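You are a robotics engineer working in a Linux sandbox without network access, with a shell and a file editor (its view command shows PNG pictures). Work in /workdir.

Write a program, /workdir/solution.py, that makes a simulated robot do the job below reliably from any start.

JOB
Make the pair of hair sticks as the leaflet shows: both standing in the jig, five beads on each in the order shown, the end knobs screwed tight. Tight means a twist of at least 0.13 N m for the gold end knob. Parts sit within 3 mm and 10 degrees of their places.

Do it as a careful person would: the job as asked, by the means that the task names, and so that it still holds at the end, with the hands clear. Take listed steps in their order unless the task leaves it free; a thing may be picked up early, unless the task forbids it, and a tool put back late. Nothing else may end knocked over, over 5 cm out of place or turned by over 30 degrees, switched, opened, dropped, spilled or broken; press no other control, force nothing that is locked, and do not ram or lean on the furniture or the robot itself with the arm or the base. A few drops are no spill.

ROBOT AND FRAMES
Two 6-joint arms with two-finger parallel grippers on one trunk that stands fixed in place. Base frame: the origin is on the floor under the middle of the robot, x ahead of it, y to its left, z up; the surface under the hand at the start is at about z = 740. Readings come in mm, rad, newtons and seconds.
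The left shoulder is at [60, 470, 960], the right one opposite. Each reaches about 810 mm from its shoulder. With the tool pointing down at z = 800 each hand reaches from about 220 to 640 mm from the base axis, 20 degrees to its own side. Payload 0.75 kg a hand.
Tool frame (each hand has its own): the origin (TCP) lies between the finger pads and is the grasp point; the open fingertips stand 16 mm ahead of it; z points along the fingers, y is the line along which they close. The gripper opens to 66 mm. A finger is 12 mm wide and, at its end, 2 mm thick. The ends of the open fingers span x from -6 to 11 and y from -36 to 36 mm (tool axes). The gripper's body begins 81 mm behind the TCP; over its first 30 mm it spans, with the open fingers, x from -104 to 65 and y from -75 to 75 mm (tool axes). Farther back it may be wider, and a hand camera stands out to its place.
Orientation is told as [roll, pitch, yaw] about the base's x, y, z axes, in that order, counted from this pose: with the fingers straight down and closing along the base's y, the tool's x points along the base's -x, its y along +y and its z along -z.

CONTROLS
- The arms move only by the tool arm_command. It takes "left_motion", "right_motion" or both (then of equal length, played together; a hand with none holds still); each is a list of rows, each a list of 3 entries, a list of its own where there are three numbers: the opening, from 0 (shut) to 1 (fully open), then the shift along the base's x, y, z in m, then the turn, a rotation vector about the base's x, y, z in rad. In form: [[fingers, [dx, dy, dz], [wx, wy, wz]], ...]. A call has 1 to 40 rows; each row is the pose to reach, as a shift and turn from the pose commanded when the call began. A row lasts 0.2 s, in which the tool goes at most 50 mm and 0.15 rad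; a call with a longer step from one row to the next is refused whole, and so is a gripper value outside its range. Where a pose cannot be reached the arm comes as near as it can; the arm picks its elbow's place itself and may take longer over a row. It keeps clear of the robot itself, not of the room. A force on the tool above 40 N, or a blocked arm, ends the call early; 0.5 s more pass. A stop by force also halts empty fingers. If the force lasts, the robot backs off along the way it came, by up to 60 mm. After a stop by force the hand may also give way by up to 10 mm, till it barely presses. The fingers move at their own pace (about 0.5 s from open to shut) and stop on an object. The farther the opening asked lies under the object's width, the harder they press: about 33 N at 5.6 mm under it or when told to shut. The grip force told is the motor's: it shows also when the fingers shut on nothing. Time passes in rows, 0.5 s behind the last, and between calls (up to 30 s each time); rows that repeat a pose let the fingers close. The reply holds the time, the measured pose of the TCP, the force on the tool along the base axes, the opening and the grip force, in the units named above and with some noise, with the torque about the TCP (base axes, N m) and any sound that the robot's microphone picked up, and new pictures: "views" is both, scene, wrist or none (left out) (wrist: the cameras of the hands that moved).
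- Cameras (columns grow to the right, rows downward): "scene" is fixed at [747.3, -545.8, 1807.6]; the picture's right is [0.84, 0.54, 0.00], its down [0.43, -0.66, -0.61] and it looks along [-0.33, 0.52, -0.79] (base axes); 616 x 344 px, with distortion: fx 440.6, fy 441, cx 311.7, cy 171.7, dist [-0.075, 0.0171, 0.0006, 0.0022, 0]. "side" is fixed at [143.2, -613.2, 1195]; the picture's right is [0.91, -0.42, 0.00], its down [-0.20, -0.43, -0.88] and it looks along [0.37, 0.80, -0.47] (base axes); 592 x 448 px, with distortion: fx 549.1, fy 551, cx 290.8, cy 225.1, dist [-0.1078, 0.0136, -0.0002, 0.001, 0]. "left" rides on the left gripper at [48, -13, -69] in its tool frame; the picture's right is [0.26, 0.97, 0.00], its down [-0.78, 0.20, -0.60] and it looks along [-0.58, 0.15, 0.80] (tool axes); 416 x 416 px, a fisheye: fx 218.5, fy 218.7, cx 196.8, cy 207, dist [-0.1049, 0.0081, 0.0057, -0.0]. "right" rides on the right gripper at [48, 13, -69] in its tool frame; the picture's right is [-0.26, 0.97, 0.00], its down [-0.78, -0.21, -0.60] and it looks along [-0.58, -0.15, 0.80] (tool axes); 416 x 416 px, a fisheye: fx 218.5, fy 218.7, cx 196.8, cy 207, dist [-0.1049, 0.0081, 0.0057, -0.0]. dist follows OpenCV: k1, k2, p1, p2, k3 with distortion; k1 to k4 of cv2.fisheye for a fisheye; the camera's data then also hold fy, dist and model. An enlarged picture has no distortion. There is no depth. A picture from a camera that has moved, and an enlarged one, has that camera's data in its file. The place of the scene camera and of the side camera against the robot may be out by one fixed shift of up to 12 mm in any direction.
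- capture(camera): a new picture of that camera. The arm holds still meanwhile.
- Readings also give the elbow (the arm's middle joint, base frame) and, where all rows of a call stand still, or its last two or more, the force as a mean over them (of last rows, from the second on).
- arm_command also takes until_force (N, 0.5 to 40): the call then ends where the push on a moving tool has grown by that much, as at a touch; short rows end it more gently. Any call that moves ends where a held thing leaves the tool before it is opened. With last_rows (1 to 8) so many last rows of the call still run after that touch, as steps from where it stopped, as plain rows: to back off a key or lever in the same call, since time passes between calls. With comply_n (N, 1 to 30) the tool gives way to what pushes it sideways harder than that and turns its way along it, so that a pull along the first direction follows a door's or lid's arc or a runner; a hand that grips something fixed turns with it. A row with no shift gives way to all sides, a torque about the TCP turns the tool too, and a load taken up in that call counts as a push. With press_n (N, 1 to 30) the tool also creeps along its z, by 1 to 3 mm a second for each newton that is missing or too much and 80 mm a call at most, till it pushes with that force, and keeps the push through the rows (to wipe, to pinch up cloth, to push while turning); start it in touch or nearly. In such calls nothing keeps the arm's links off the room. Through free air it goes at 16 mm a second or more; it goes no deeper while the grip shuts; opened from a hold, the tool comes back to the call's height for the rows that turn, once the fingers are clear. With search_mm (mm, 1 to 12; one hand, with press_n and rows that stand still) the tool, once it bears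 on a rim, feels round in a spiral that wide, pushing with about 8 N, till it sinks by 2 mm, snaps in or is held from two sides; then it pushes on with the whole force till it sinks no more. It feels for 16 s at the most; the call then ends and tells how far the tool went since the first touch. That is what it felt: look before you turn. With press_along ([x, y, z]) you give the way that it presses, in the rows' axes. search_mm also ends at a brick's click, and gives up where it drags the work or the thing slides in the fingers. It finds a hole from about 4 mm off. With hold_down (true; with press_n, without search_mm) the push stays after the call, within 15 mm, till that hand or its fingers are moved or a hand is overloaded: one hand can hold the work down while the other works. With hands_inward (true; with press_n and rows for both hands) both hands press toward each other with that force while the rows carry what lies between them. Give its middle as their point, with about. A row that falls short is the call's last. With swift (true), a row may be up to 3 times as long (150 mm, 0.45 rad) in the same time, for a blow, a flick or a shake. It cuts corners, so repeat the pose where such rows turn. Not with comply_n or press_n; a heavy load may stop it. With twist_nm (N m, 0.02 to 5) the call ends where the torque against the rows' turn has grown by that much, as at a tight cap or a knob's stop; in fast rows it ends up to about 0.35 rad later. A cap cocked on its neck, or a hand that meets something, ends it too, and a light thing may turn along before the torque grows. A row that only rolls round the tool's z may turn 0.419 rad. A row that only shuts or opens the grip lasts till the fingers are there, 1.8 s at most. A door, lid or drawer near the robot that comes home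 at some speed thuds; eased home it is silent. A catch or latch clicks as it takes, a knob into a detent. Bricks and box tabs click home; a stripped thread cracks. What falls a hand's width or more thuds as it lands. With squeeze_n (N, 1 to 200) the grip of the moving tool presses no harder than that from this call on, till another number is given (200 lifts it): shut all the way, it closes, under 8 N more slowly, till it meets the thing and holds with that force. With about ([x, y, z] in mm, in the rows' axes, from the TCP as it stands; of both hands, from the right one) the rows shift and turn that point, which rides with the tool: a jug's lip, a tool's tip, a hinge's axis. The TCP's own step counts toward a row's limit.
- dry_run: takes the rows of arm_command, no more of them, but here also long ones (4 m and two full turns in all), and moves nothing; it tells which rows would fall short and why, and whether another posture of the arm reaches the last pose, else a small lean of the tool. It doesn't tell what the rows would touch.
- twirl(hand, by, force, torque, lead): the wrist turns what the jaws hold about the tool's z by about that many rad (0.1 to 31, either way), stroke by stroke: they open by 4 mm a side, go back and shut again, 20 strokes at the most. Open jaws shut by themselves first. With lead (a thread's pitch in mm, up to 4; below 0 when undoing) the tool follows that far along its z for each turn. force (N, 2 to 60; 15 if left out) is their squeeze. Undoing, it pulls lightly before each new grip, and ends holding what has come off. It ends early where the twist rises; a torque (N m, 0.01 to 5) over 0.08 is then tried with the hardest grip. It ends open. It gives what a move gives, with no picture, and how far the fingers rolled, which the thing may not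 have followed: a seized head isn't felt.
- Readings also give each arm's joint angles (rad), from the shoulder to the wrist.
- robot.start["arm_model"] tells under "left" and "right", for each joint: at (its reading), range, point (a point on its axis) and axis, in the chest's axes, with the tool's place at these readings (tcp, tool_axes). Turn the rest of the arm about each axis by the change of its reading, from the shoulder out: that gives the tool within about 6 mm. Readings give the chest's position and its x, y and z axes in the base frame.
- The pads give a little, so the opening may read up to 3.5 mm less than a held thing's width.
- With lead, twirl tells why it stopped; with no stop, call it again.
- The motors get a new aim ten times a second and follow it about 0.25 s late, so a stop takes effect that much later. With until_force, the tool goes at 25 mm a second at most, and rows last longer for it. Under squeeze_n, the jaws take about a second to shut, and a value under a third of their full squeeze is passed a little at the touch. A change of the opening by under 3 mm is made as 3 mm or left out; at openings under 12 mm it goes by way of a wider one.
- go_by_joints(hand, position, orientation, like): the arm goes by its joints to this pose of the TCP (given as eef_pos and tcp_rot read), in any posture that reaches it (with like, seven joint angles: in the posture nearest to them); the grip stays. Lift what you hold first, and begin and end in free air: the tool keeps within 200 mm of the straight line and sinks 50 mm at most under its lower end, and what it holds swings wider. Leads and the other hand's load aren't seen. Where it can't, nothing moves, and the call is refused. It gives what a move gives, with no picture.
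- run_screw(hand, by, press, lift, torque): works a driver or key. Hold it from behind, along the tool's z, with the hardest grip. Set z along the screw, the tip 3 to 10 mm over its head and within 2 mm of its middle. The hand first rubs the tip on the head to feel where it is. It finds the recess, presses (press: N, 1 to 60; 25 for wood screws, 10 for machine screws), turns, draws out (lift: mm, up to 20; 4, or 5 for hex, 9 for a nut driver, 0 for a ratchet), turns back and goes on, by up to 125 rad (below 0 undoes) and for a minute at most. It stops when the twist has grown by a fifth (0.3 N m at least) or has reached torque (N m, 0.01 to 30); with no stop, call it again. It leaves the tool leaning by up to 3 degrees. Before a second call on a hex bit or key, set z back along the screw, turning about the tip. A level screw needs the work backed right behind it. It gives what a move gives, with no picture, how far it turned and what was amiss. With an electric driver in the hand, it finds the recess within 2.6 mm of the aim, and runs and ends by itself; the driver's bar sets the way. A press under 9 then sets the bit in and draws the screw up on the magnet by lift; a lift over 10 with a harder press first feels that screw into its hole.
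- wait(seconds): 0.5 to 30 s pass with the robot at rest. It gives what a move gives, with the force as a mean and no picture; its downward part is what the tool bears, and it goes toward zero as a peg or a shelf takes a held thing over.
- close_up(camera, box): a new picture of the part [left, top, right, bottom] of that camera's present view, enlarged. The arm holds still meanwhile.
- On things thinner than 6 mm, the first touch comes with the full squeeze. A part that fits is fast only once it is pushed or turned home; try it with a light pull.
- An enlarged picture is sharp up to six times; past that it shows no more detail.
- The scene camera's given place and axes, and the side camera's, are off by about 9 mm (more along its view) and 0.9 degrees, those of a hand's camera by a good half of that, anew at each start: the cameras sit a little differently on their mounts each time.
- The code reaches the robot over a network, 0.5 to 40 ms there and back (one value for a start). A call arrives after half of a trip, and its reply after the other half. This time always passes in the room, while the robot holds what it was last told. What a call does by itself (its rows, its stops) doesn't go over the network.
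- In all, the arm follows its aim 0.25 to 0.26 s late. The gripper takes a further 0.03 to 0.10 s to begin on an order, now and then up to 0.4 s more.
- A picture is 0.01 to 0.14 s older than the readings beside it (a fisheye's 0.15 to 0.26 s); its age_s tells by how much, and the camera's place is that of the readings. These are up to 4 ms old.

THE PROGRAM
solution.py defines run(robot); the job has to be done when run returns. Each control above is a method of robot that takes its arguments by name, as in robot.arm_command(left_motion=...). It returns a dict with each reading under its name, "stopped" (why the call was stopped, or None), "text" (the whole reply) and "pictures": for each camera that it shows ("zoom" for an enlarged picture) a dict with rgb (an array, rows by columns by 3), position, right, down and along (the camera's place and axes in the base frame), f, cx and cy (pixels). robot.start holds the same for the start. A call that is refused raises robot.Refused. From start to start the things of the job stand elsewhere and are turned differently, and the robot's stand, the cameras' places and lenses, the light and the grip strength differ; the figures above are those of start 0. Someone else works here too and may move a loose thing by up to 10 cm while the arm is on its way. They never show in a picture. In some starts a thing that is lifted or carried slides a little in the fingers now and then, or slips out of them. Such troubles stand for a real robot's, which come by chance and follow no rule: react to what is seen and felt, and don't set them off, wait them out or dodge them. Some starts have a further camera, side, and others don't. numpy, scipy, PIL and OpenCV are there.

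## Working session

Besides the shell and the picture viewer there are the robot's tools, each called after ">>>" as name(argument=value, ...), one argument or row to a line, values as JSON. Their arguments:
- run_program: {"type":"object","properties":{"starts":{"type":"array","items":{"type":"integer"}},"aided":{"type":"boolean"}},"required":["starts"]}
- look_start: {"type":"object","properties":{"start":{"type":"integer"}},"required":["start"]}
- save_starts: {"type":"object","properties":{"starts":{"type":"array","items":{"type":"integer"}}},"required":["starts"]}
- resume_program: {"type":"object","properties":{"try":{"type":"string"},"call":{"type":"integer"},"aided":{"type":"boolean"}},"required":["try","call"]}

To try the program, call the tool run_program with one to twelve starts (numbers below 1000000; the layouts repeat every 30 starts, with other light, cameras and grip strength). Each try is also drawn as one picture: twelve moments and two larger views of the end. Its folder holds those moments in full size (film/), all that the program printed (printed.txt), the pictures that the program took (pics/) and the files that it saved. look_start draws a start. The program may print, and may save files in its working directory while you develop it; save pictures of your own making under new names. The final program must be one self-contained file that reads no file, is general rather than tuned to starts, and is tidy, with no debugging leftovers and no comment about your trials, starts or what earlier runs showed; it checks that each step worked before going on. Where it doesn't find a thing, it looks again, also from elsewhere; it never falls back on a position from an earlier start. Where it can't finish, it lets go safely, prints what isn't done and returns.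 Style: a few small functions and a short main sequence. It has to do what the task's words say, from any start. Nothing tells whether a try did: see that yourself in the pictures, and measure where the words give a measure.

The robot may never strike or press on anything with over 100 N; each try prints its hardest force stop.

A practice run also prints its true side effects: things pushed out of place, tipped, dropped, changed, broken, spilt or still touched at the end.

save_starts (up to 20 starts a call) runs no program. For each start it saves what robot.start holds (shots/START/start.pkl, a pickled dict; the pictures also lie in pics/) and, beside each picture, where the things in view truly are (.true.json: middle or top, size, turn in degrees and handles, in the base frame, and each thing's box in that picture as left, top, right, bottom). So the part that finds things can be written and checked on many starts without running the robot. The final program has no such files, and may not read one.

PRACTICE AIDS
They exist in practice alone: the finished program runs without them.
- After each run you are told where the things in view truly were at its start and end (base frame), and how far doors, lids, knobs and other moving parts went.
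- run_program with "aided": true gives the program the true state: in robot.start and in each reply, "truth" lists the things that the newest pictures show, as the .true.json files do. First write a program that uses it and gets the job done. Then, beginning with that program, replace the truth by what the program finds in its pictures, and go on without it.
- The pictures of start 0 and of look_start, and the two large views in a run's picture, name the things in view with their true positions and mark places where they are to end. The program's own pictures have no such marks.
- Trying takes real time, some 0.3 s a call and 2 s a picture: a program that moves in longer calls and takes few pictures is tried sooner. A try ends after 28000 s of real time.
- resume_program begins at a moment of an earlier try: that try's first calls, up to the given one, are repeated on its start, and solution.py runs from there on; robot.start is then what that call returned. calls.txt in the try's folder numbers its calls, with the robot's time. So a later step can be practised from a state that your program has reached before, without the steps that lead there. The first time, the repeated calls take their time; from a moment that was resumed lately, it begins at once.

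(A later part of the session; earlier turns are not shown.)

```bash
cd /workdir && ls . dev runs | head -100 && cat dev/core.py
```

```text
.:
dev
pics
runs
shots
solution.py
start0
tmp

dev:
calib_data.py
core.py
dbg.py
dims.py
e1.py
e10.py
e11.py
e12.py
e13.py
e14.py
e15.py
e16.py
e17.py
e2.py
e3.py
e4.py
e5.py
e6.py
e7.py
e8.py
e9.py
job.py
job_old.py
lib0.py
mk.sh
starts.py
vision.py

runs:
002_start1
004_start3
005_start0
006_start0
007_start1
007_start2
008_start0
008_start1
009_start3
010_start3
011_start3
012_start0
012_start8
013_start3
014_start3
015_start0
015_start13
015_start4
016_start0
017_start0
018_start0
019_start0
020_start0
021_start0
022_start0
023_start0
024_start0
025_start0
026_start0
027_start0
028_start0
import itertools
from collections import namedtuple

import cv2
import numpy as np
from scipy.optimize import least_squares
from scipy.spatial.transform import Rotation

# Lengths are in mm and angles in rad, in the base frame unless said otherwise.
X, Y, Z = np.eye(3)
TABLE = 740.0
FINGERTIP = 16.0            # from the TCP to the ends of the fingers
FULL_OPENING = 66.0
WRIST_REACH = 601.0         # from the shoulder to the wrist, with the elbow still bent a little
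FIELD_OF_VIEW = 1.08         # from the axis of a hand camera to the rim of its picture
FRICTION = np.array([2.2, 4.0, 7.5, 2.7, 4.0, 3.3]) / 1000   # how far each joint trails its aim
SHOULDER_FRICTION, SHOULDER_DROOP = 33e-6, 58e-6             # for each mm that the hand is held out
# Boxes round the fingers (three, which widen with the opening), their rail, the camera, the bracket and the wrist.
HAND = np.array([[(-10, -8, 0), (10, 8, 16)], [(-19, -20, -22), (19, 20, 0)], [(-28, -30, -75), (28, 30, -22)],
                 [(-32, -78, -100), (32, 78, -73)], [(20, -28, -95), (66, 28, -62)],
                 [(-112, -26, -138), (-30, 26, -90)], [(-45, -45, -230), (45, 45, -98)]], float)
FINGERS = np.array([[-Y, Y]] * 3 + [[0 * Y, 0 * Y]] * 4)
TRIM_STEP = np.repeat([4.0, 0.02], 3)


class Trouble(Exception):
    """A step has not worked."""


# ---------------------------------------------------------------- geometry

def unit(v):
    v = np.asarray(v, float)
    return v / np.linalg.norm(v, axis=-1, keepdims=True)


def length(v):
    return float(np.linalg.norm(v))


def turn(vector):
    return cv2.Rodrigues(np.asarray(vector, float))[0]


def turn_between(start, end):
    return Rotation.from_matrix(end @ start.T).as_rotvec()


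def aligning(start, end):
    """The least turn that takes one direction to another."""
    return Rotation.align_vectors([end], [start])[0].as_matrix()


def between(start, end, step, angle):
    """Evenly spaced poses from one pose to another, the first left out."""
    shift, swing = end[0] - start[0], turn_between(start[1], end[1])
    count = int(max(length(shift) / step, length(swing) / angle)) + 1
    return [(start[0] + shift * share, turn(swing * share) @ start[1]) for share in np.arange(1, count + 1) / count]


def nearest_rotation(matrix):
    u, _, vt = np.linalg.svd(matrix)
    return u @ vt


def level(heading):
    return np.array([np.cos(heading), np.sin(heading), 0.0])


def wrapped(angle):
    return (angle + np.pi) % (2 * np.pi) - np.pi


def heading_of(v):
    return float(np.arctan2(v[1], v[0]))


def attitude(heading, lean=0.0):
    """Tool axes with the fingers down, leaning towards the heading, and the camera behind them."""
    return turn(Z * heading) @ turn(-Y * lean) @ np.diag([-1.0, 1.0, -1.0])


class View:
    """A picture, with the true places of its camera and of the tool that carries it."""

    def __init__(self, picture, tool, mount):
        self.picture, self.rgb, self.tool = picture, picture["rgb"], tool
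        self.origin, self.axes = tool[0] + tool[1] @ mount[0], tool[1] @ mount[1]
        self.focal = np.array([picture["f"], picture.get("fy", picture["f"])])
        self.middle = np.array([picture["cx"], picture["cy"]])
        self.fisheye = picture["dist"] if picture.get("model") == "fisheye" else None

    def bend(self, angle):
        return 1 + sum(k * angle ** (2 * i + 2) for i, k in enumerate(self.fisheye))

    def project(self, points):
        local = (np.asarray(points, float) - self.origin) @ self.axes
        across, along = local[..., :2], local[..., 2:]
        if self.fisheye is None:
            return across / np.maximum(along, 1e-3) * self.focal + self.middle
        radius = np.linalg.norm(across, axis=-1, keepdims=True) + 1e-9
        angle = np.minimum(np.arctan2(radius, along), 1.7)
        return across / radius * angle * self.bend(angle) * self.focal + self.middle

    def rays(self, pixels):
        across = (np.asarray(pixels, float) - self.middle) / self.focal
        radius = np.linalg.norm(across, axis=-1, keepdims=True) + 1e-9
        angle = np.arctan(radius)
        if self.fisheye is not None:
            for _ in range(20):
                angle = radius / self.bend(angle)
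        return np.concatenate([across / radius * np.sin(angle), np.cos(angle)], -1) @ self.axes.T

    def scale(self, point):
        """Pixels to the mm at a point."""
        return np.linalg.norm(self.project(point + np.eye(3)) - self.project(point), 2)

    def shows(self, points, margin=0):
        pixels = self.project(points)
        inside = np.all((pixels > margin) & (pixels < np.array(self.rgb.shape[1::-1]) - 1 - margin), axis=-1)
        return inside & (unit(points - self.origin) @ self.axes[:, 2] > np.cos(FIELD_OF_VIEW))

    def at_height(self, pixels, z):
        rays = self.rays(pixels)
        return self.origin + rays * (z - self.origin[2]) / rays[..., 2:]

    def to_tool(self, points):
        return (points - self.tool[0]) @ self.tool[1]

    def from_tool(self, points):
        return self.tool[0] + points @ self.tool[1].T


def triangulate(sights):
    """The point nearest to the rays of all (view, pixel) pairs."""
    across = [np.eye(3) - np.outer(ray, ray) for ray in (view.rays(pixel) for view, pixel in sights)]
    point = np.linalg.solve(sum(across), sum(a @ view.origin for a, (view, _) in zip(across, sights)))
    if max(length(a @ unit(point - view.origin)) for a, (view, _) in zip(across, sights)) > 0.012:
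        raise Trouble("the pictures do not agree")
    return point


# ---------------------------------------------------------------- arms

class Arm:
    """One arm, moved in true poses: the offsets and the friction of its joints are allowed for."""

    JOINTS = [0, 1, 3, 4, 5, 6]

    def __init__(self, robot, side):
        self.robot, self.side = robot, side
        start, model = robot.start, robot.start["arm_model"][side]
        chest, origin = np.array(start["chest axes"]).T, np.array(start["chest position"])
        self.zero, self.limits, points, axes = (
            np.array(model[key])[self.JOINTS] for key in ("at", "range", "point", "axis"))
        self.points, self.axes = origin + points @ chest.T, unit(axes @ chest.T)
        self.home = origin + chest @ model["tcp"], nearest_rotation(chest @ np.array(model["tool_axes"]).T)
        self.shoulder = self.points[1]
        self.hand_length = length(self.home[0] - self.points[4])
        self.offsets = np.zeros(6)      # true joint angles less the readings
        self.trim = np.zeros(6)         # shift and turn that the aim needs beyond friction and droop
        self.shift = np.zeros(3)        # from the arm's own reckoning to the frame that both arms share
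        self.lens = start["pictures"][side]
        self.camera_shift = np.zeros(3)
        self.take(start)
        self.aim = self.aim_for(self.joints, 0.6 * np.eye(6)[1])
        self.opening, self.taken_at = self.width, None
        position, axes = self.forward(self.joints)
        self.told_mount = self.mount = (
            (self.lens["position"] - position) @ axes, axes.T @ self.camera_axes(self.lens))

    def take(self, reply):
        """Notes a reply; the coarse joint readings are refined by the tool's reading."""
        self.reply = reply
        rough = np.array(reply[self.side + "_joint angles"])[self.JOINTS]
        position, axes, jacobian, _ = self.chain(rough)
        read = Rotation.from_euler("xyz", reply[self.side + "_tcp_rot"]).as_matrix() @ attitude(0)
        miss = np.r_[reply[self.side + "_eef_pos"] + self.shift - position, turn_between(axes, read)]
        weights = np.repeat([0.005, 0.4], 3)
        self.joints = rough + np.linalg.lstsq(np.vstack([jacobian * weights[:, None], np.eye(6)]),
                                              np.r_[miss * weights, np.zeros(6)], rcond=None)[0]
        self.width = reply[self.side + "_gripper_width"]
        self.force = np.array(reply[self.side + "_wrist_force"])
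        return reply

    def chain(self, joints):
        """The tool's position and axes, its Jacobian, and a point on each joint."""
        rotation, shift, axes, points = np.eye(3), self.shift, [], []
        for axis, point, angle in zip(self.axes, self.points, joints - self.zero):
            axes.append(rotation @ axis)
            points.append(rotation @ point + shift)
            step = turn(axis * angle)
            rotation, shift = rotation @ step, shift + rotation @ (point - step @ point)
        position = rotation @ self.home[0] + shift
        return position, rotation @ self.home[1], np.c_[np.cross(axes, position - points), axes].T, points

    def forward(self, joints):
        return self.chain(joints)[:2]

    def inverse(self, position, rotation, near):
        joints = np.array(near, float)
        for _ in range(60):
            at, axes, jacobian, _ = self.chain(joints)
            step = np.linalg.lstsq(jacobian, np.r_[position - at, turn_between(axes, rotation)], rcond=None)[0]
            joints += step * min(1.0, 0.2 / (abs(step).max() + 1e-12))
            if abs(step).max() < 1e-6:
                return joints
        raise Trouble(f"the {self.side} arm cannot reach {np.round(position)}")

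    @property
    def pose(self):
        return self.forward(self.joints + self.offsets)

    @property
    def position(self):
        return self.pose[0]

    @property
    def rotation(self):
        return self.pose[1]

    def displace(self, shift):
        self.shift, self.aim = self.shift + shift, (self.aim[0] + shift, self.aim[1])

    def heading_to(self, point):
        return heading_of(point - self.shoulder)

    def reaches(self, position, rotation, margin=0.0):
        wrist = position - self.hand_length * rotation[:, 2]
        return 200 < length(wrist - self.shoulder) < WRIST_REACH - margin

    def aim_for(self, joints, ways):
        """The pose to command so that joints that turn these ways come to these readings."""
        position, axes = self.forward(joints)
        lever = length((position - 120 * axes[:, 2] - self.shoulder)[:2])
        lead = ways * FRICTION
        lead[1] += lever * (ways[1] * SHOULDER_FRICTION - SHOULDER_DROOP)
        position, axes = self.forward(joints + lead)
        return position + self.trim[:3], turn(self.trim[3:]) @ axes

    def send(self, aims, **options):
        """Plays one row for each aim, and more where a step would be too long."""
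        steps = []
        for aim in aims:
            steps += between(steps[-1] if steps else self.aim, aim, 45.0, 0.14)
        for first in range(0, len(steps), 40):
            rows = [[min(1.0, self.opening / FULL_OPENING), ((position - self.aim[0]) / 1000).tolist(),
                     turn_between(self.aim[1], axes).tolist()] for position, axes in steps[first:first + 40]]
            self.take(self.robot.arm_command(**{self.side + "_motion": rows}, **options))
            self.aim = steps[first:first + 40][-1]
            if self.reply["stopped"]:
                self.aim = self.forward(self.joints)
                raise Trouble(f"the {self.side} arm was stopped: {self.reply['stopped']}")

    def follow(self, path, learn=0.5, **options):
        """Leads the joints along a path of true angles, then eases off so that they stay there."""
        path, aims, ways = np.array(path) - self.offsets, [], np.zeros(6)
        for last, joints in zip([self.joints, *path], path):
            ways = np.clip(ways + (joints - last) / 0.001, -1, 1)
            aims.append(self.aim_for(joints, ways))
        self.send(aims + [aims[-1]] * 2 + [self.aim_for(path[-1], np.zeros(6))] * 3, **options)
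        (wanted, wanted_axes), (position, axes) = self.forward(path[-1]), self.forward(self.joints)
        self.trim += learn * np.clip(np.r_[wanted - position, turn_between(axes, wanted_axes)],
                                     -TRIM_STEP, TRIM_STEP)

    def route(self, poses, step):
        """Joint angles along straight lines from here through the poses."""
        path = [self.joints + self.offsets]
        for start, end in zip([self.pose, *poses], poses):
            for position, axes in between(start, end, step, min(0.12, step / 100)):
                path.append(self.inverse(position, axes, path[-1]))
        if not self.within_limits(np.array(path[1:])):
            raise Trouble(f"the way of the {self.side} arm passes a joint's stop")
        return path[1:]

    def posture(self, position, rotation):
        """The joint angles for a pose, with the elbow up and the wrist bent; None if there are none."""
        if not self.reaches(position, rotation, 10.0):
            return None
        outward = self.heading_to(position)
        roll = wrapped(heading_of(rotation[:, 1]) - np.pi / 2 - outward)
        try:
            joints = self.inverse(position, rotation, [-outward, 0.4, 1.6, 0, 1.1, roll])
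            if joints[4] < 0:
                joints = self.inverse(position, rotation, joints * [1, 1, 1, 1, -1, 1] + [0, 0, 0, np.pi, 0, np.pi])
        except Trouble:
            return None
        joints = wrapped(joints)
        return joints if joints[4] > 0.2 and abs(joints[3]) < 2.0 and self.within_limits(joints) else None

    def within_limits(self, joints):
        return bool(np.all((self.limits[:, 0] + 0.08 < joints) & (joints < self.limits[:, 1] - 0.08)))

    def clearance(self, joints, opening, obstacles):
        """The least distance from the hand and the forearm to some balls (x, y, z, radius)."""
        position, axes, _, (_, _, elbow, _, wrist, _) = self.chain(joints)
        local = (obstacles[:, :3] - position) @ axes
        boxes = HAND + FINGERS * opening / 2
        gaps = np.linalg.norm(local[:, None] - np.clip(local[:, None], boxes[:, 0], boxes[:, 1]), axis=-1).min(axis=1)
        share = np.clip((obstacles[:, :3] - wrist) @ (elbow - wrist) / length(elbow - wrist) ** 2, 0, 1)
        forearm = np.linalg.norm(obstacles[:, :3] - wrist - share[:, None] * (elbow - wrist), axis=1) - 45
        return float(np.min(np.minimum(gaps, forearm) - obstacles[:, 3], initial=1000))

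    def travel(self, position, rotation, obstacles):
        """Goes to a pose in free air by the joints, over or in front of the obstacles where they are in the way."""
        here = self.joints + self.offsets
        needed = min(12.0, self.clearance(here, self.width, obstacles) - 1)
        for height, back in itertools.product((TABLE + 65, TABLE + 160, TABLE + 245), (0, 90, 180)):
            ends = [(np.r_[place[:2], max(place[2], height)], axes) for place, axes in (self.pose, (position, rotation))]
            vias = [ends[0], *((place - back * X, axes) for place, axes in ends), ends[1], (position, rotation)]
            stops = [here] + [joints for joints in (self.posture(*via) for via in vias) if joints is not None]
            path = np.vstack([np.linspace(a, b, int(abs(b - a).max() / 0.06 + 1.9))[1:] for a, b in zip(stops, stops[1:])]
                             + [stops[-1]])
            if length(self.forward(path[-1])[0] - position) < 1 and all(
                    self.clearance(joints, max(self.width, self.opening), obstacles) > needed and
                    self.forward(joints)[0][2] > min(self.position[2], position[2], TABLE + 65) - 8 for joints in path):
                return self.follow(path)
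        raise Trouble(f"the {self.side} arm finds no free way to {np.round(position)}")

    def move(self, *poses, step=30.0, **options):
        self.follow(self.route(poses, step), **options)

    def approach(self, position, rotation, within=0.7, run_up=12 * Z, tries=5):
        """Comes to a pose from a little way off, over again until it lies on the line of the run-up."""
        for attempt in range(tries):
            self.move((position + run_up, rotation), learn=0.0)
            self.move((position, rotation), step=3.0, learn=1 / (1.3 + attempt))
            miss = self.position - position
            if length(np.cross(miss, unit(run_up))) < within and abs(miss @ unit(run_up)) < 2.5 * within:
                return

    def grip(self, opening, **options):
        self.opening = max(0.0, opening)
        self.send([self.aim] * 3, **options)

    @staticmethod
    def camera_axes(picture):
        return nearest_rotation(np.array([picture["right"], picture["down"], picture["along"]]).T)

    def joints_in(self, picture, near):
        """The joint readings that a picture was taken with."""
        axes = self.camera_axes(picture) @ self.told_mount[1].T
        return self.inverse(picture["position"] + self.shift - self.camera_shift - axes @ self.told_mount[0], axes, near)

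    def view_of(self, picture, joints):
        return View(picture, self.forward(joints + self.offsets), self.mount)

    def look(self):
        picture = self.robot.capture(camera=self.side)["pictures"][self.side]
        return self.view_of(picture, self.joints_in(picture, self.joints))

    def look_closely(self, point, radius):
        """An enlarged picture of what lies within the radius of a point."""
        wide = self.view_of(self.lens, self.joints)
        middle = wide.project(point)
        half = max(12.0, radius / length(point - wide.origin) * wide.focal[0])
        size = np.array(wide.rgb.shape[1::-1])
        low = np.clip(middle - half, 0, size - 2 * half)
        picture = self.robot.close_up(camera=self.side, box=[int(v) for v in (*low, *(low + 2 * half))])["pictures"]["zoom"]
        return self.view_of(picture, self.joints_in(picture, self.joints))


# ---------------------------------------------------------------- calibration

def steady_picture(views):
    """What all views of a hand camera share: the dark fingers on a light ground."""
    return np.percentile([cv2.cvtColor(view.rgb, cv2.COLOR_RGB2GRAY) for view in views], 85, axis=0)


def matched_rays(views, facing):
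    """Rows (view, view, ray, ray) for features seen twice, found in pictures redrawn to face one way."""
    steady = steady_picture(views)
    scenery = cv2.erode(np.uint8(steady > 0.5 * np.percentile(steady, 80)), np.ones((9, 9)))
    grid = np.stack([*np.meshgrid(*[np.arange(-450, 450) / 360] * 2), np.ones((900, 900))], -1) @ facing.T
    sift, features = cv2.SIFT_create(2000, contrastThreshold=0.015, enable_precise_upscale=True), []
    for view in views:
        pixels = view.project(view.origin + grid).astype(np.float32)
        grey = cv2.remap(cv2.cvtColor(view.rgb, cv2.COLOR_RGB2GRAY), pixels, None, cv2.INTER_CUBIC)
        points = sift.detect(grey, cv2.remap(scenery, pixels, None, cv2.INTER_NEAREST))
        points = list({point.pt: point for point in points}.values())
        for point in points:
            point.angle = 0.0
        if len(points) > 10:
            points, looks = sift.compute(grey, points)
            rays = unit([[(p.pt[0] - 450) / 360, (p.pt[1] - 450) / 360, 1] for p in points])
            features.append((views.index(view), rays @ facing.T @ view.axes, looks))
    return [(i, j, *rays_i[best.queryIdx], *rays_j[best.trainIdx])
            for (i, rays_i, looks_i), (j, rays_j, looks_j) in itertools.combinations(features, 2)
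            for best, second in cv2.BFMatcher().knnMatch(looks_i, looks_j, k=2)
            if best.distance < 0.7 * second.distance]


def fit_offsets(arm, shots):
    """Fits the joints' offsets and the camera's mount so that all shots (picture, joints) agree."""
    views = [arm.view_of(*shot) for shot in shots]
    pairs = np.reshape(matched_rays(views, attitude(0)) + matched_rays(views, attitude(0, 1.2)), (-1, 8))
    pairs = pairs[np.sum(pairs[:, 2:5] * pairs[:, 5:], axis=1) < np.cos(0.02)]
    first, second = pairs[:, :2].astype(int).T
    spread = np.r_[1e-4, 0.002, 0.002, 0.06, 0.06, 0.06, [5.0] * 3, [0.008] * 3]

    def gaps(values):
        values = values * spread
        arm.offsets = values[:6]
        arm.mount = arm.told_mount[0] + values[6:9], turn(values[9:]) @ arm.told_mount[1]
        views = [arm.view_of(*shot) for shot in shots]
        origins, axes = np.array([v.origin for v in views]), np.array([v.axes for v in views])
        a = np.einsum("nij,nj->ni", axes[first], pairs[:, 2:5])
        b = np.einsum("nij,nj->ni", axes[second], pairs[:, 5:])
        base = unit(origins[second] - origins[first])
        return np.sum(np.cross(a, b) * base, 1) / np.sqrt(np.sum(np.cross(a, base) ** 2 + np.cross(b, base) ** 2, 1))

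    def misfit(values, scale):
        misses = gaps(values) / scale
        return np.r_[np.sign(misses) * np.sqrt(np.log1p(misses ** 2)), 4 * values]

    values = np.zeros(12)
    for scale in (0.02, 0.005, 0.0015):
        values = least_squares(misfit, values, args=(scale,), max_nfev=25).x
    return int(np.sum(abs(gaps(values)) < 0.002))


def survey(arm):
    """Takes a picture at each station; returns the shots (picture, joints)."""
    pictures, joints = [], []
    for pose in stations(arm):
        arm.move(pose)
        pictures.append(arm.look().picture)
        joints.append(arm.joints)
    poses = [arm.forward(j) for j in joints]
    fit = np.linalg.lstsq(np.vstack([np.c_[axes, np.eye(3)] for _, axes in poses]),
                          np.hstack([p["position"] - at for p, (at, _) in zip(pictures, poses)]), rcond=None)[0]
    arm.told_mount = arm.mount = (
        fit[:3], nearest_rotation(sum(axes.T @ arm.camera_axes(p) for p, (_, axes) in zip(pictures, poses))))
    arm.camera_shift = fit[3:]
    return [(picture, arm.joints_in(picture, near)) for picture, near in zip(pictures, joints)]


def stations(arm):
    """Poses high over the table, turned and tilted every way, on the arm's own side."""
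    side = np.sign(arm.shoulder[1])
    table = [(330, 330, 950, 0.0, 0.0, 0.0), (400, 380, 900, -0.7, 0.1, 0.3), (430, 300, 900, -1.4, -0.2, 0.0),
             (330, 260, 910, -0.9, 0.5, -0.3), (420, 220, 920, 0.5, 0.1, 0.35), (380, 150, 900, 0.0, 0.6, 0.0),
             (440, 90, 950, -0.6, 0.3, 0.0), (350, 80, 930, -1.5, 0.0, 0.25), (350, 90, 900, -0.7, 0.5, 0.2),
             (330, 130, 970, -0.3, -0.3, -0.2), (400, 130, 900, 0.4, 0.0, 0.0), (300, 200, 900, 0.1, 0.2, -0.35),
             (420, 200, 980, -0.4, 0.6, 0.3), (370, 250, 930, -0.5, 0.0, 0.0)]
    return [(np.array([x, side * y, z]), attitude(side * heading, lean) @ turn(X * side * roll))
            for x, y, z, heading, lean, roll in table]
```

```bash
cd /workdir && cat dev/vision.py dev/dbg.py dev/mk.sh tmp/pre.py
```

```text
# ---------------------------------------------------------------- outlines

def lathe(profile, sides=36):
    """Points on a body of revolution about z, from its (height, radius) pairs."""
    return np.array([radius * level(angle) + height * Z for height, radius in profile
                     for angle in np.arange(sides) * 2 * np.pi / sides])


def slab(profile):
    """The corners of a body with oblong sections along z, from its (height, thickness, width) triples."""
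    return np.array([(x * thickness / 2, y * width / 2, height)
                     for height, thickness, width in profile for x in (-1, 1) for y in (-1, 1)])


def outline(view, parts):
    """Points on the outline of some convex parts, and its outward normals in the picture."""
    facing = aligning(Z, sum(unit(part - view.origin).mean(0) for part in parts))

    def flat(points):
        local = (points - view.origin) @ facing
        return np.float32(local[:, :2] / local[:, 2:] * view.focal[0])

    hulls = [cv2.convexHull(flat(part), returnPoints=False)[:, 0] for part in parts]
    rings = [part[np.r_[hull, hull[0]]] for part, hull in zip(parts, hulls)]
    points, normals = [], []
    for ring in rings:
        run = np.r_[0, np.cumsum(np.linalg.norm(np.diff(unit(ring - view.origin), axis=0), axis=1))] * view.focal[0]
        rim, next_to = (np.column_stack([np.interp(np.arange(0.5, run[-1], 3.0) - back, run, ring[:, k])
                                         for k in range(3)]) for back in (0.0, 0.3))
        free = view.shows(rim, 4)
        for other in rings:
            if other is not ring:
                contour = flat(other)
                free[free] = [cv2.pointPolygonTest(contour, p, True) < -1 for p in flat(rim[free]).tolist()]
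        points.append(rim[free])
        normals.append(unit(view.project(rim[free]) - view.project(next_to[free])) @ [[0, -1], [1, 0]])
    return np.vstack(points), np.vstack(normals)


def colours(rgb):
    """The logarithms of brightness, of red to green and of blue to green."""
    red, green, blue = np.moveaxis(np.log(np.float32(rgb) + 20), -1, 0)
    return np.stack([(red + green + blue) / 3, red - green, blue - green], axis=-1)


def slopes(view, blur):
    """The gradients of a picture's colours, as an array (row, column, channel, xy)."""
    layers = colours(cv2.GaussianBlur(np.float32(view.rgb), (0, 0), blur))
    return np.stack(np.gradient(layers, axis=(1, 0)), axis=-1) * blur


def edge_strength(across, tint):
    """How much the colour changes outwards: in any way, or by losing the given tint."""
    return np.linalg.norm(across * (0.75, 1, 1), axis=-1) if tint is None else np.maximum(0, -across @ tint)


def best_shift(view, pixels, normals, reach, tint):
    """The shift in pixels, within reach, at which an outline agrees best with the picture's edges."""
    field = slopes(view, 3.0)
    field = field / (np.linalg.norm(field, axis=(2, 3), keepdims=True) + (0.012 if tint is None else 0.08))
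    field = np.pad(field, [(reach, reach), (reach, reach), (0, 0), (0, 0)])
    score = sum(edge_strength(field[row:row + 2 * reach + 1:2, column:column + 2 * reach + 1:2] @ normal, tint)
                ** (2 if tint is None else 1) for (column, row), normal in zip(np.rint(pixels).astype(int), normals))
    return np.array(np.unravel_index(np.argmax(score), score.shape))[::-1] * 2 - reach


def nearest_edges(field, pixels, normals, reach, tint):
    """How far along each normal the clearest edge lies, and how clear it is (0 to 1)."""
    steps = np.arange(-2 * reach, 2 * reach + 0.1, 0.25)
    places = np.float32(pixels[:, None] + steps[:, None] * normals[:, None])
    strength = edge_strength(sum(cv2.remap(field[..., k].copy(), places, None, cv2.INTER_CUBIC)
                                 * normals[:, None, None, k] for k in range(2)), tint)
    edges = strength * (strength >= np.roll(strength, 1, 1)) * (strength >= np.roll(strength, -1, 1))
    edges[:, [0, -1]] = 0
    clear = edges / (edges + 0.02)
    best = np.argmax(clear * np.exp(-0.5 * (steps / reach) ** 2), axis=1)
    return np.column_stack([steps[best], clear[np.arange(len(best)), best]])


def fit_outline(view, parts, pose, reach, spread, tilt=0.0, within=np.inf, tint=None, marks=()):
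    """Fits convex parts to a picture's edges, from a guess at their pose that may be reach mm off.

    spread (mm along x, y, z) and tilt (rad about them) say how firmly the guess is held; only the
    outline within so many mm of the parts' origin counts. Returns the pose and the share found.
    """
    def placed(values):
        return pose[0] + values[:3] * spread, turn(values[3:] * tilt) @ pose[1]

    def rim(group):
        position, axes = placed(values)
        points, normals = outline(view, [position + part @ axes.T for part in group])
        near = np.linalg.norm(points - position, axis=1) < within
        return (points[near] - position) @ axes, view.project(points[near]), normals[near]

    def misses(values):
        position, axes = placed(values)
        return np.sum((view.project(position + own @ axes.T) - pixels) * normals, axis=1) - gaps

    def misfit(values, soft):
        return np.r_[clear * soft * np.arctan(misses(values) / soft) / 3, values]

    values, field, scale = np.zeros(6), slopes(view, 1.2), view.scale(pose[0])
    for search in (None, max(5.0, 0.8 * scale), max(3.0, 0.4 * scale), 3.0, 2.0):
        rims = [(rim(group), shade) for group, shade in [(parts, tint), *(([mark], None) for mark in marks if search)]]
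        if min(len(own) for (own, _, _), _ in rims) < 4:
            return pose, 0.0
        own, pixels, normals = map(np.vstack, zip(*(points for points, _ in rims)))
        if search:
            gaps, clear = np.vstack([nearest_edges(field, *points[1:], search, shade) for points, shade in rims]).T
        else:
            gaps, clear = normals @ best_shift(view, pixels, normals, int(reach * scale), tint), 1.0
        values = least_squares(misfit, values, args=((search or 100.0) / 2,)).x
    return placed(values), float(np.mean((abs(misses(values)) < 1 + 0.1 * scale) & (clear > 0.25)))


# ---------------------------------------------------------------- maps

MAP_STEP = 1.5
MAP = np.stack(np.meshgrid(np.arange(120, 760, MAP_STEP), np.arange(-480, 600, MAP_STEP), [0.0], indexing="ij"),
               axis=-1)[:, :, 0]


def plan_of(view, height):
    """The colours of a picture, redrawn as a map of the plane at that height; dark where it shows nothing."""
    points = MAP + height * Z
    seen = view.shows(points) & (unit(view.origin - points)[..., 2] > 0.55)
    return colours(cv2.remap(view.rgb, np.float32(view.project(points)), None, cv2.INTER_LINEAR) * seen[..., None])


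def mean_around(plan, radius):
    steps = np.arange(-int(radius / MAP_STEP), int(radius / MAP_STEP) + 1) * MAP_STEP
    disc = np.float32(np.hypot(*np.meshgrid(steps, steps)) <= radius)
    return cv2.filter2D(plan, -1, disc / disc.sum())


def shifted(plan, offset):
    """The map as it is at that offset from each place."""
    return np.roll(plan, -np.rint(offset[:2] / MAP_STEP).astype(int), (0, 1))


def peaks(score, least):
    """The indices of a map's peaks, highest first."""
    tops = np.argwhere((score >= cv2.dilate(score, np.ones((15, 15)))) & (score > least))
    return sorted(map(tuple, tops), key=lambda at: -score[at])


def spots(view, height, radius, least=0.08):
    """(place, colour, colour around it) of the patches that differ from their ground on every side, clearest first."""
    plan = plan_of(view, height)
    inside, near = mean_around(plan, 0.75 * radius), mean_around(plan, 0.4 * radius)
    around = np.array([shifted(near, (radius + 7) * level(angle)) for angle in np.arange(12) * np.pi / 6])
    ground = np.median(around, axis=0)
    away = (inside - ground) / (np.linalg.norm(inside - ground, axis=-1, keepdims=True) + 1e-3)
    contrast = mean_around(np.sum((inside - around) * away, axis=-1).min(axis=0), 0.4 * radius)
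    return [(MAP[at] + height * Z, inside[at], ground[at]) for at in peaks(contrast, least)]


def has_hue(colour, hue, leeway):
    """Whether a colour has about this hue; the hue None stands for white or grey."""
    if hue is None:
        return length(colour[1:]) < 0.5 * leeway
    return length(colour[1:]) > 0.2 and unit(colour[1:]) @ level(hue)[:2] > np.cos(leeway)


def colour_at(view, place, radius):
    """The usual colour within the radius of a place."""
    size = max(3, int(1.4 * radius * view.scale(place)))
    patch = cv2.getRectSubPix(view.rgb, (size, size), tuple(view.project(place)))
    return np.median(colours(patch), axis=(0, 1))


def spill(view, parts, colour):
    """The share of a thin band outside some parts' outline that is nearer to their colour than to the ground's."""
    points, normals = outline(view, parts)
    if len(points) == 0:
        return 1.0
    pixels = view.project(points) + np.array([1.0, 7.0])[:, None, None] * view.scale(points[0]) * normals
    band, ground = colours(cv2.remap(view.rgb, np.float32(pixels), None, cv2.INTER_LINEAR, borderMode=cv2.BORDER_REPLICATE))
    to_thing, to_ground = (np.linalg.norm((band - other) * (0.3, 1, 1), axis=1) for other in (colour, np.median(ground, axis=0)))
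    return float(np.mean(to_thing < 1.5 * to_ground))


def tint_of(hue):
    """Weights on the colours that set a thing of this hue off from grey, from wood and from shadows."""
    return None if hue is None else np.r_[0.1, level(hue)[:2]]
import pickle, time
np.set_printoptions(precision=2, suppress=True, linewidth=200)
def truth(r,name): return [np.array(t['centre']) for t in r['truth'] if name in t['name']]
KEEP={}
def keep(name,obj):
    KEEP.setdefault(name,[]).append(obj)
def vd(v): return dict(picture=v.picture,tool=v.tool,mount=(v.to_tool(v.origin),v.tool[1].T@v.axes))
def dv(d): return View(d['picture'],d['tool'],d['mount'])
def dump(): pickle.dump(KEEP,open('K.pkl','wb'))
class FakeRobot:
    def __init__(s,start): s.start=start
def draw(view,parts,pose,im=None,k=2,col=(0,255,0)):
    if im is None: im=cv2.resize(view.rgb,None,fx=k,fy=k,interpolation=cv2.INTER_CUBIC)
    pts,n=outline(view,[pose[0]+p@pose[1].T for p in parts])
    for p in view.project(pts): cv2.circle(im,tuple(int(round(a)) for a in ((p+.5)*k-.5)*16),int(10*k),col,-1,cv2.LINE_AA,4)
    return im
def sheet(ims,cols,size=None,out='/workdir/tmp/m.png'):
    size=size or 1600//cols
    ims=[cv2.resize(i,(size,size),interpolation=cv2.INTER_AREA) for i in ims]
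    ims+=[ims[0]*0]*(-len(ims)%cols)
    cv2.imwrite(out,np.vstack([np.hstack(ims[i:i+cols]) for i in range(0,len(ims),cols)])[...,::-1])
def crop(im,c,h):
    return cv2.getRectSubPix(im,(int(2*h),int(2*h)),(float(c[0]),float(c[1])))
class Rec:
    """counts calls, logs them"""
    def __init__(s,robot,n=0,verbose=False):
        s.r=robot; s.n=n; s.t=0; s.start=robot.start; s.Refused=robot.Refused; s.verbose=verbose; s.log=open('log.txt','w'); s.last=robot.start
    def __getattr__(s,name):
        f=getattr(s.r,name)
        def g(**k):
            s.n+=1; r=f(**k); s.last=r; s.t=r.get('clock',s.t)
            s.log.write(f"--- {s.n} {name} { {a:(len(b) if 'motion' in a else b) for a,b in k.items()} }\n{r.get('text','')}\n"); s.log.flush()
            return r
        return g
import copy
def checkpoint(name,robot,arms,**more):
    st=[{k:v for k,v in a.__dict__.items() if k!='robot'} for a in arms]
    pickle.dump((robot.n,st,more),open(f'ck_{name}.pkl','wb')); print('checkpoint',name,'call',robot.n)
def restore(robot,path):
    n,st,more=pickle.load(open(path,'rb')); robot=Rec(robot,n); arms=[]
    for d in st:
        a=Arm.__new__(Arm); a.__dict__.update(d); a.robot=robot; arms.append(a)
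    return robot,arms,more
def run(robot):
    try: main(robot)
    finally: dump()
def snap(A,name,point=None,radius=25):
    v=A.look() if point is None else A.look_closely(point,radius)
    keep(name,vd(v)); return v
def fixed(robot,cam,name,box=None):
    r=robot.capture(camera=cam) if box is None else robot.close_up(camera=cam,box=box)
    keep(name,list(r['pictures'].values())[0]); return r
def note(name,view,parts,pose,share): keep('notes',(name,vd(view),parts,pose,share))
def say(*a): print(*[np.round(x,2) if isinstance(x,(float,np.floating)) else x for x in a],flush=True)
def notes_sheet(K,sel,cols=6,size=None):
    ims=[]
    for i in sel:
        name,v,parts,pose,share=K['notes'][i]; v=dv(v)
        try: im=draw(v,parts,pose,k=1)
        except Exception: im=v.rgb.copy()
        cv2.putText(im,f'{i} {name} {share:.2f}',(5,30),0,1,(255,255,0),2); ims.append(im)
    sheet(ims,cols,size)
def save(name,robot,bench,**more): checkpoint(name,robot,[bench.left,bench.right],slots=bench.slots,**more)
def resume(robot,path):
    robot,(L,R),more=restore(robot,'/workdir/runs/'+path); b=Bench.__new__(Bench); b.left,b.right=L,R; b.slots=more.get('slots',np.zeros((0,3)))
    for a in (L,R):
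        if not hasattr(a,'shift'): a.shift=np.zeros(3)
        if not hasattr(a,'taken_at'): a.taken_at=None
    b.last_seen={}
    return robot,b,more
#!/bin/bash
cd /workdir; cat dev/core.py dev/vision.py $(ls dev/job.py 2>/dev/null) dev/dbg.py dev/$1.py > solution.py; python3 -c "import ast;ast.parse(open('/workdir/solution.py').read())"
import os
os.chdir('/workdir')
for f in 'core vision job dbg starts'.split():
    if os.path.exists(f'dev/{f}.py'): exec(open(f'dev/{f}.py').read())
def loadK(r): return pickle.load(open(glob.glob(f'runs/{r}*/K.pkl')[0],'rb'))
```

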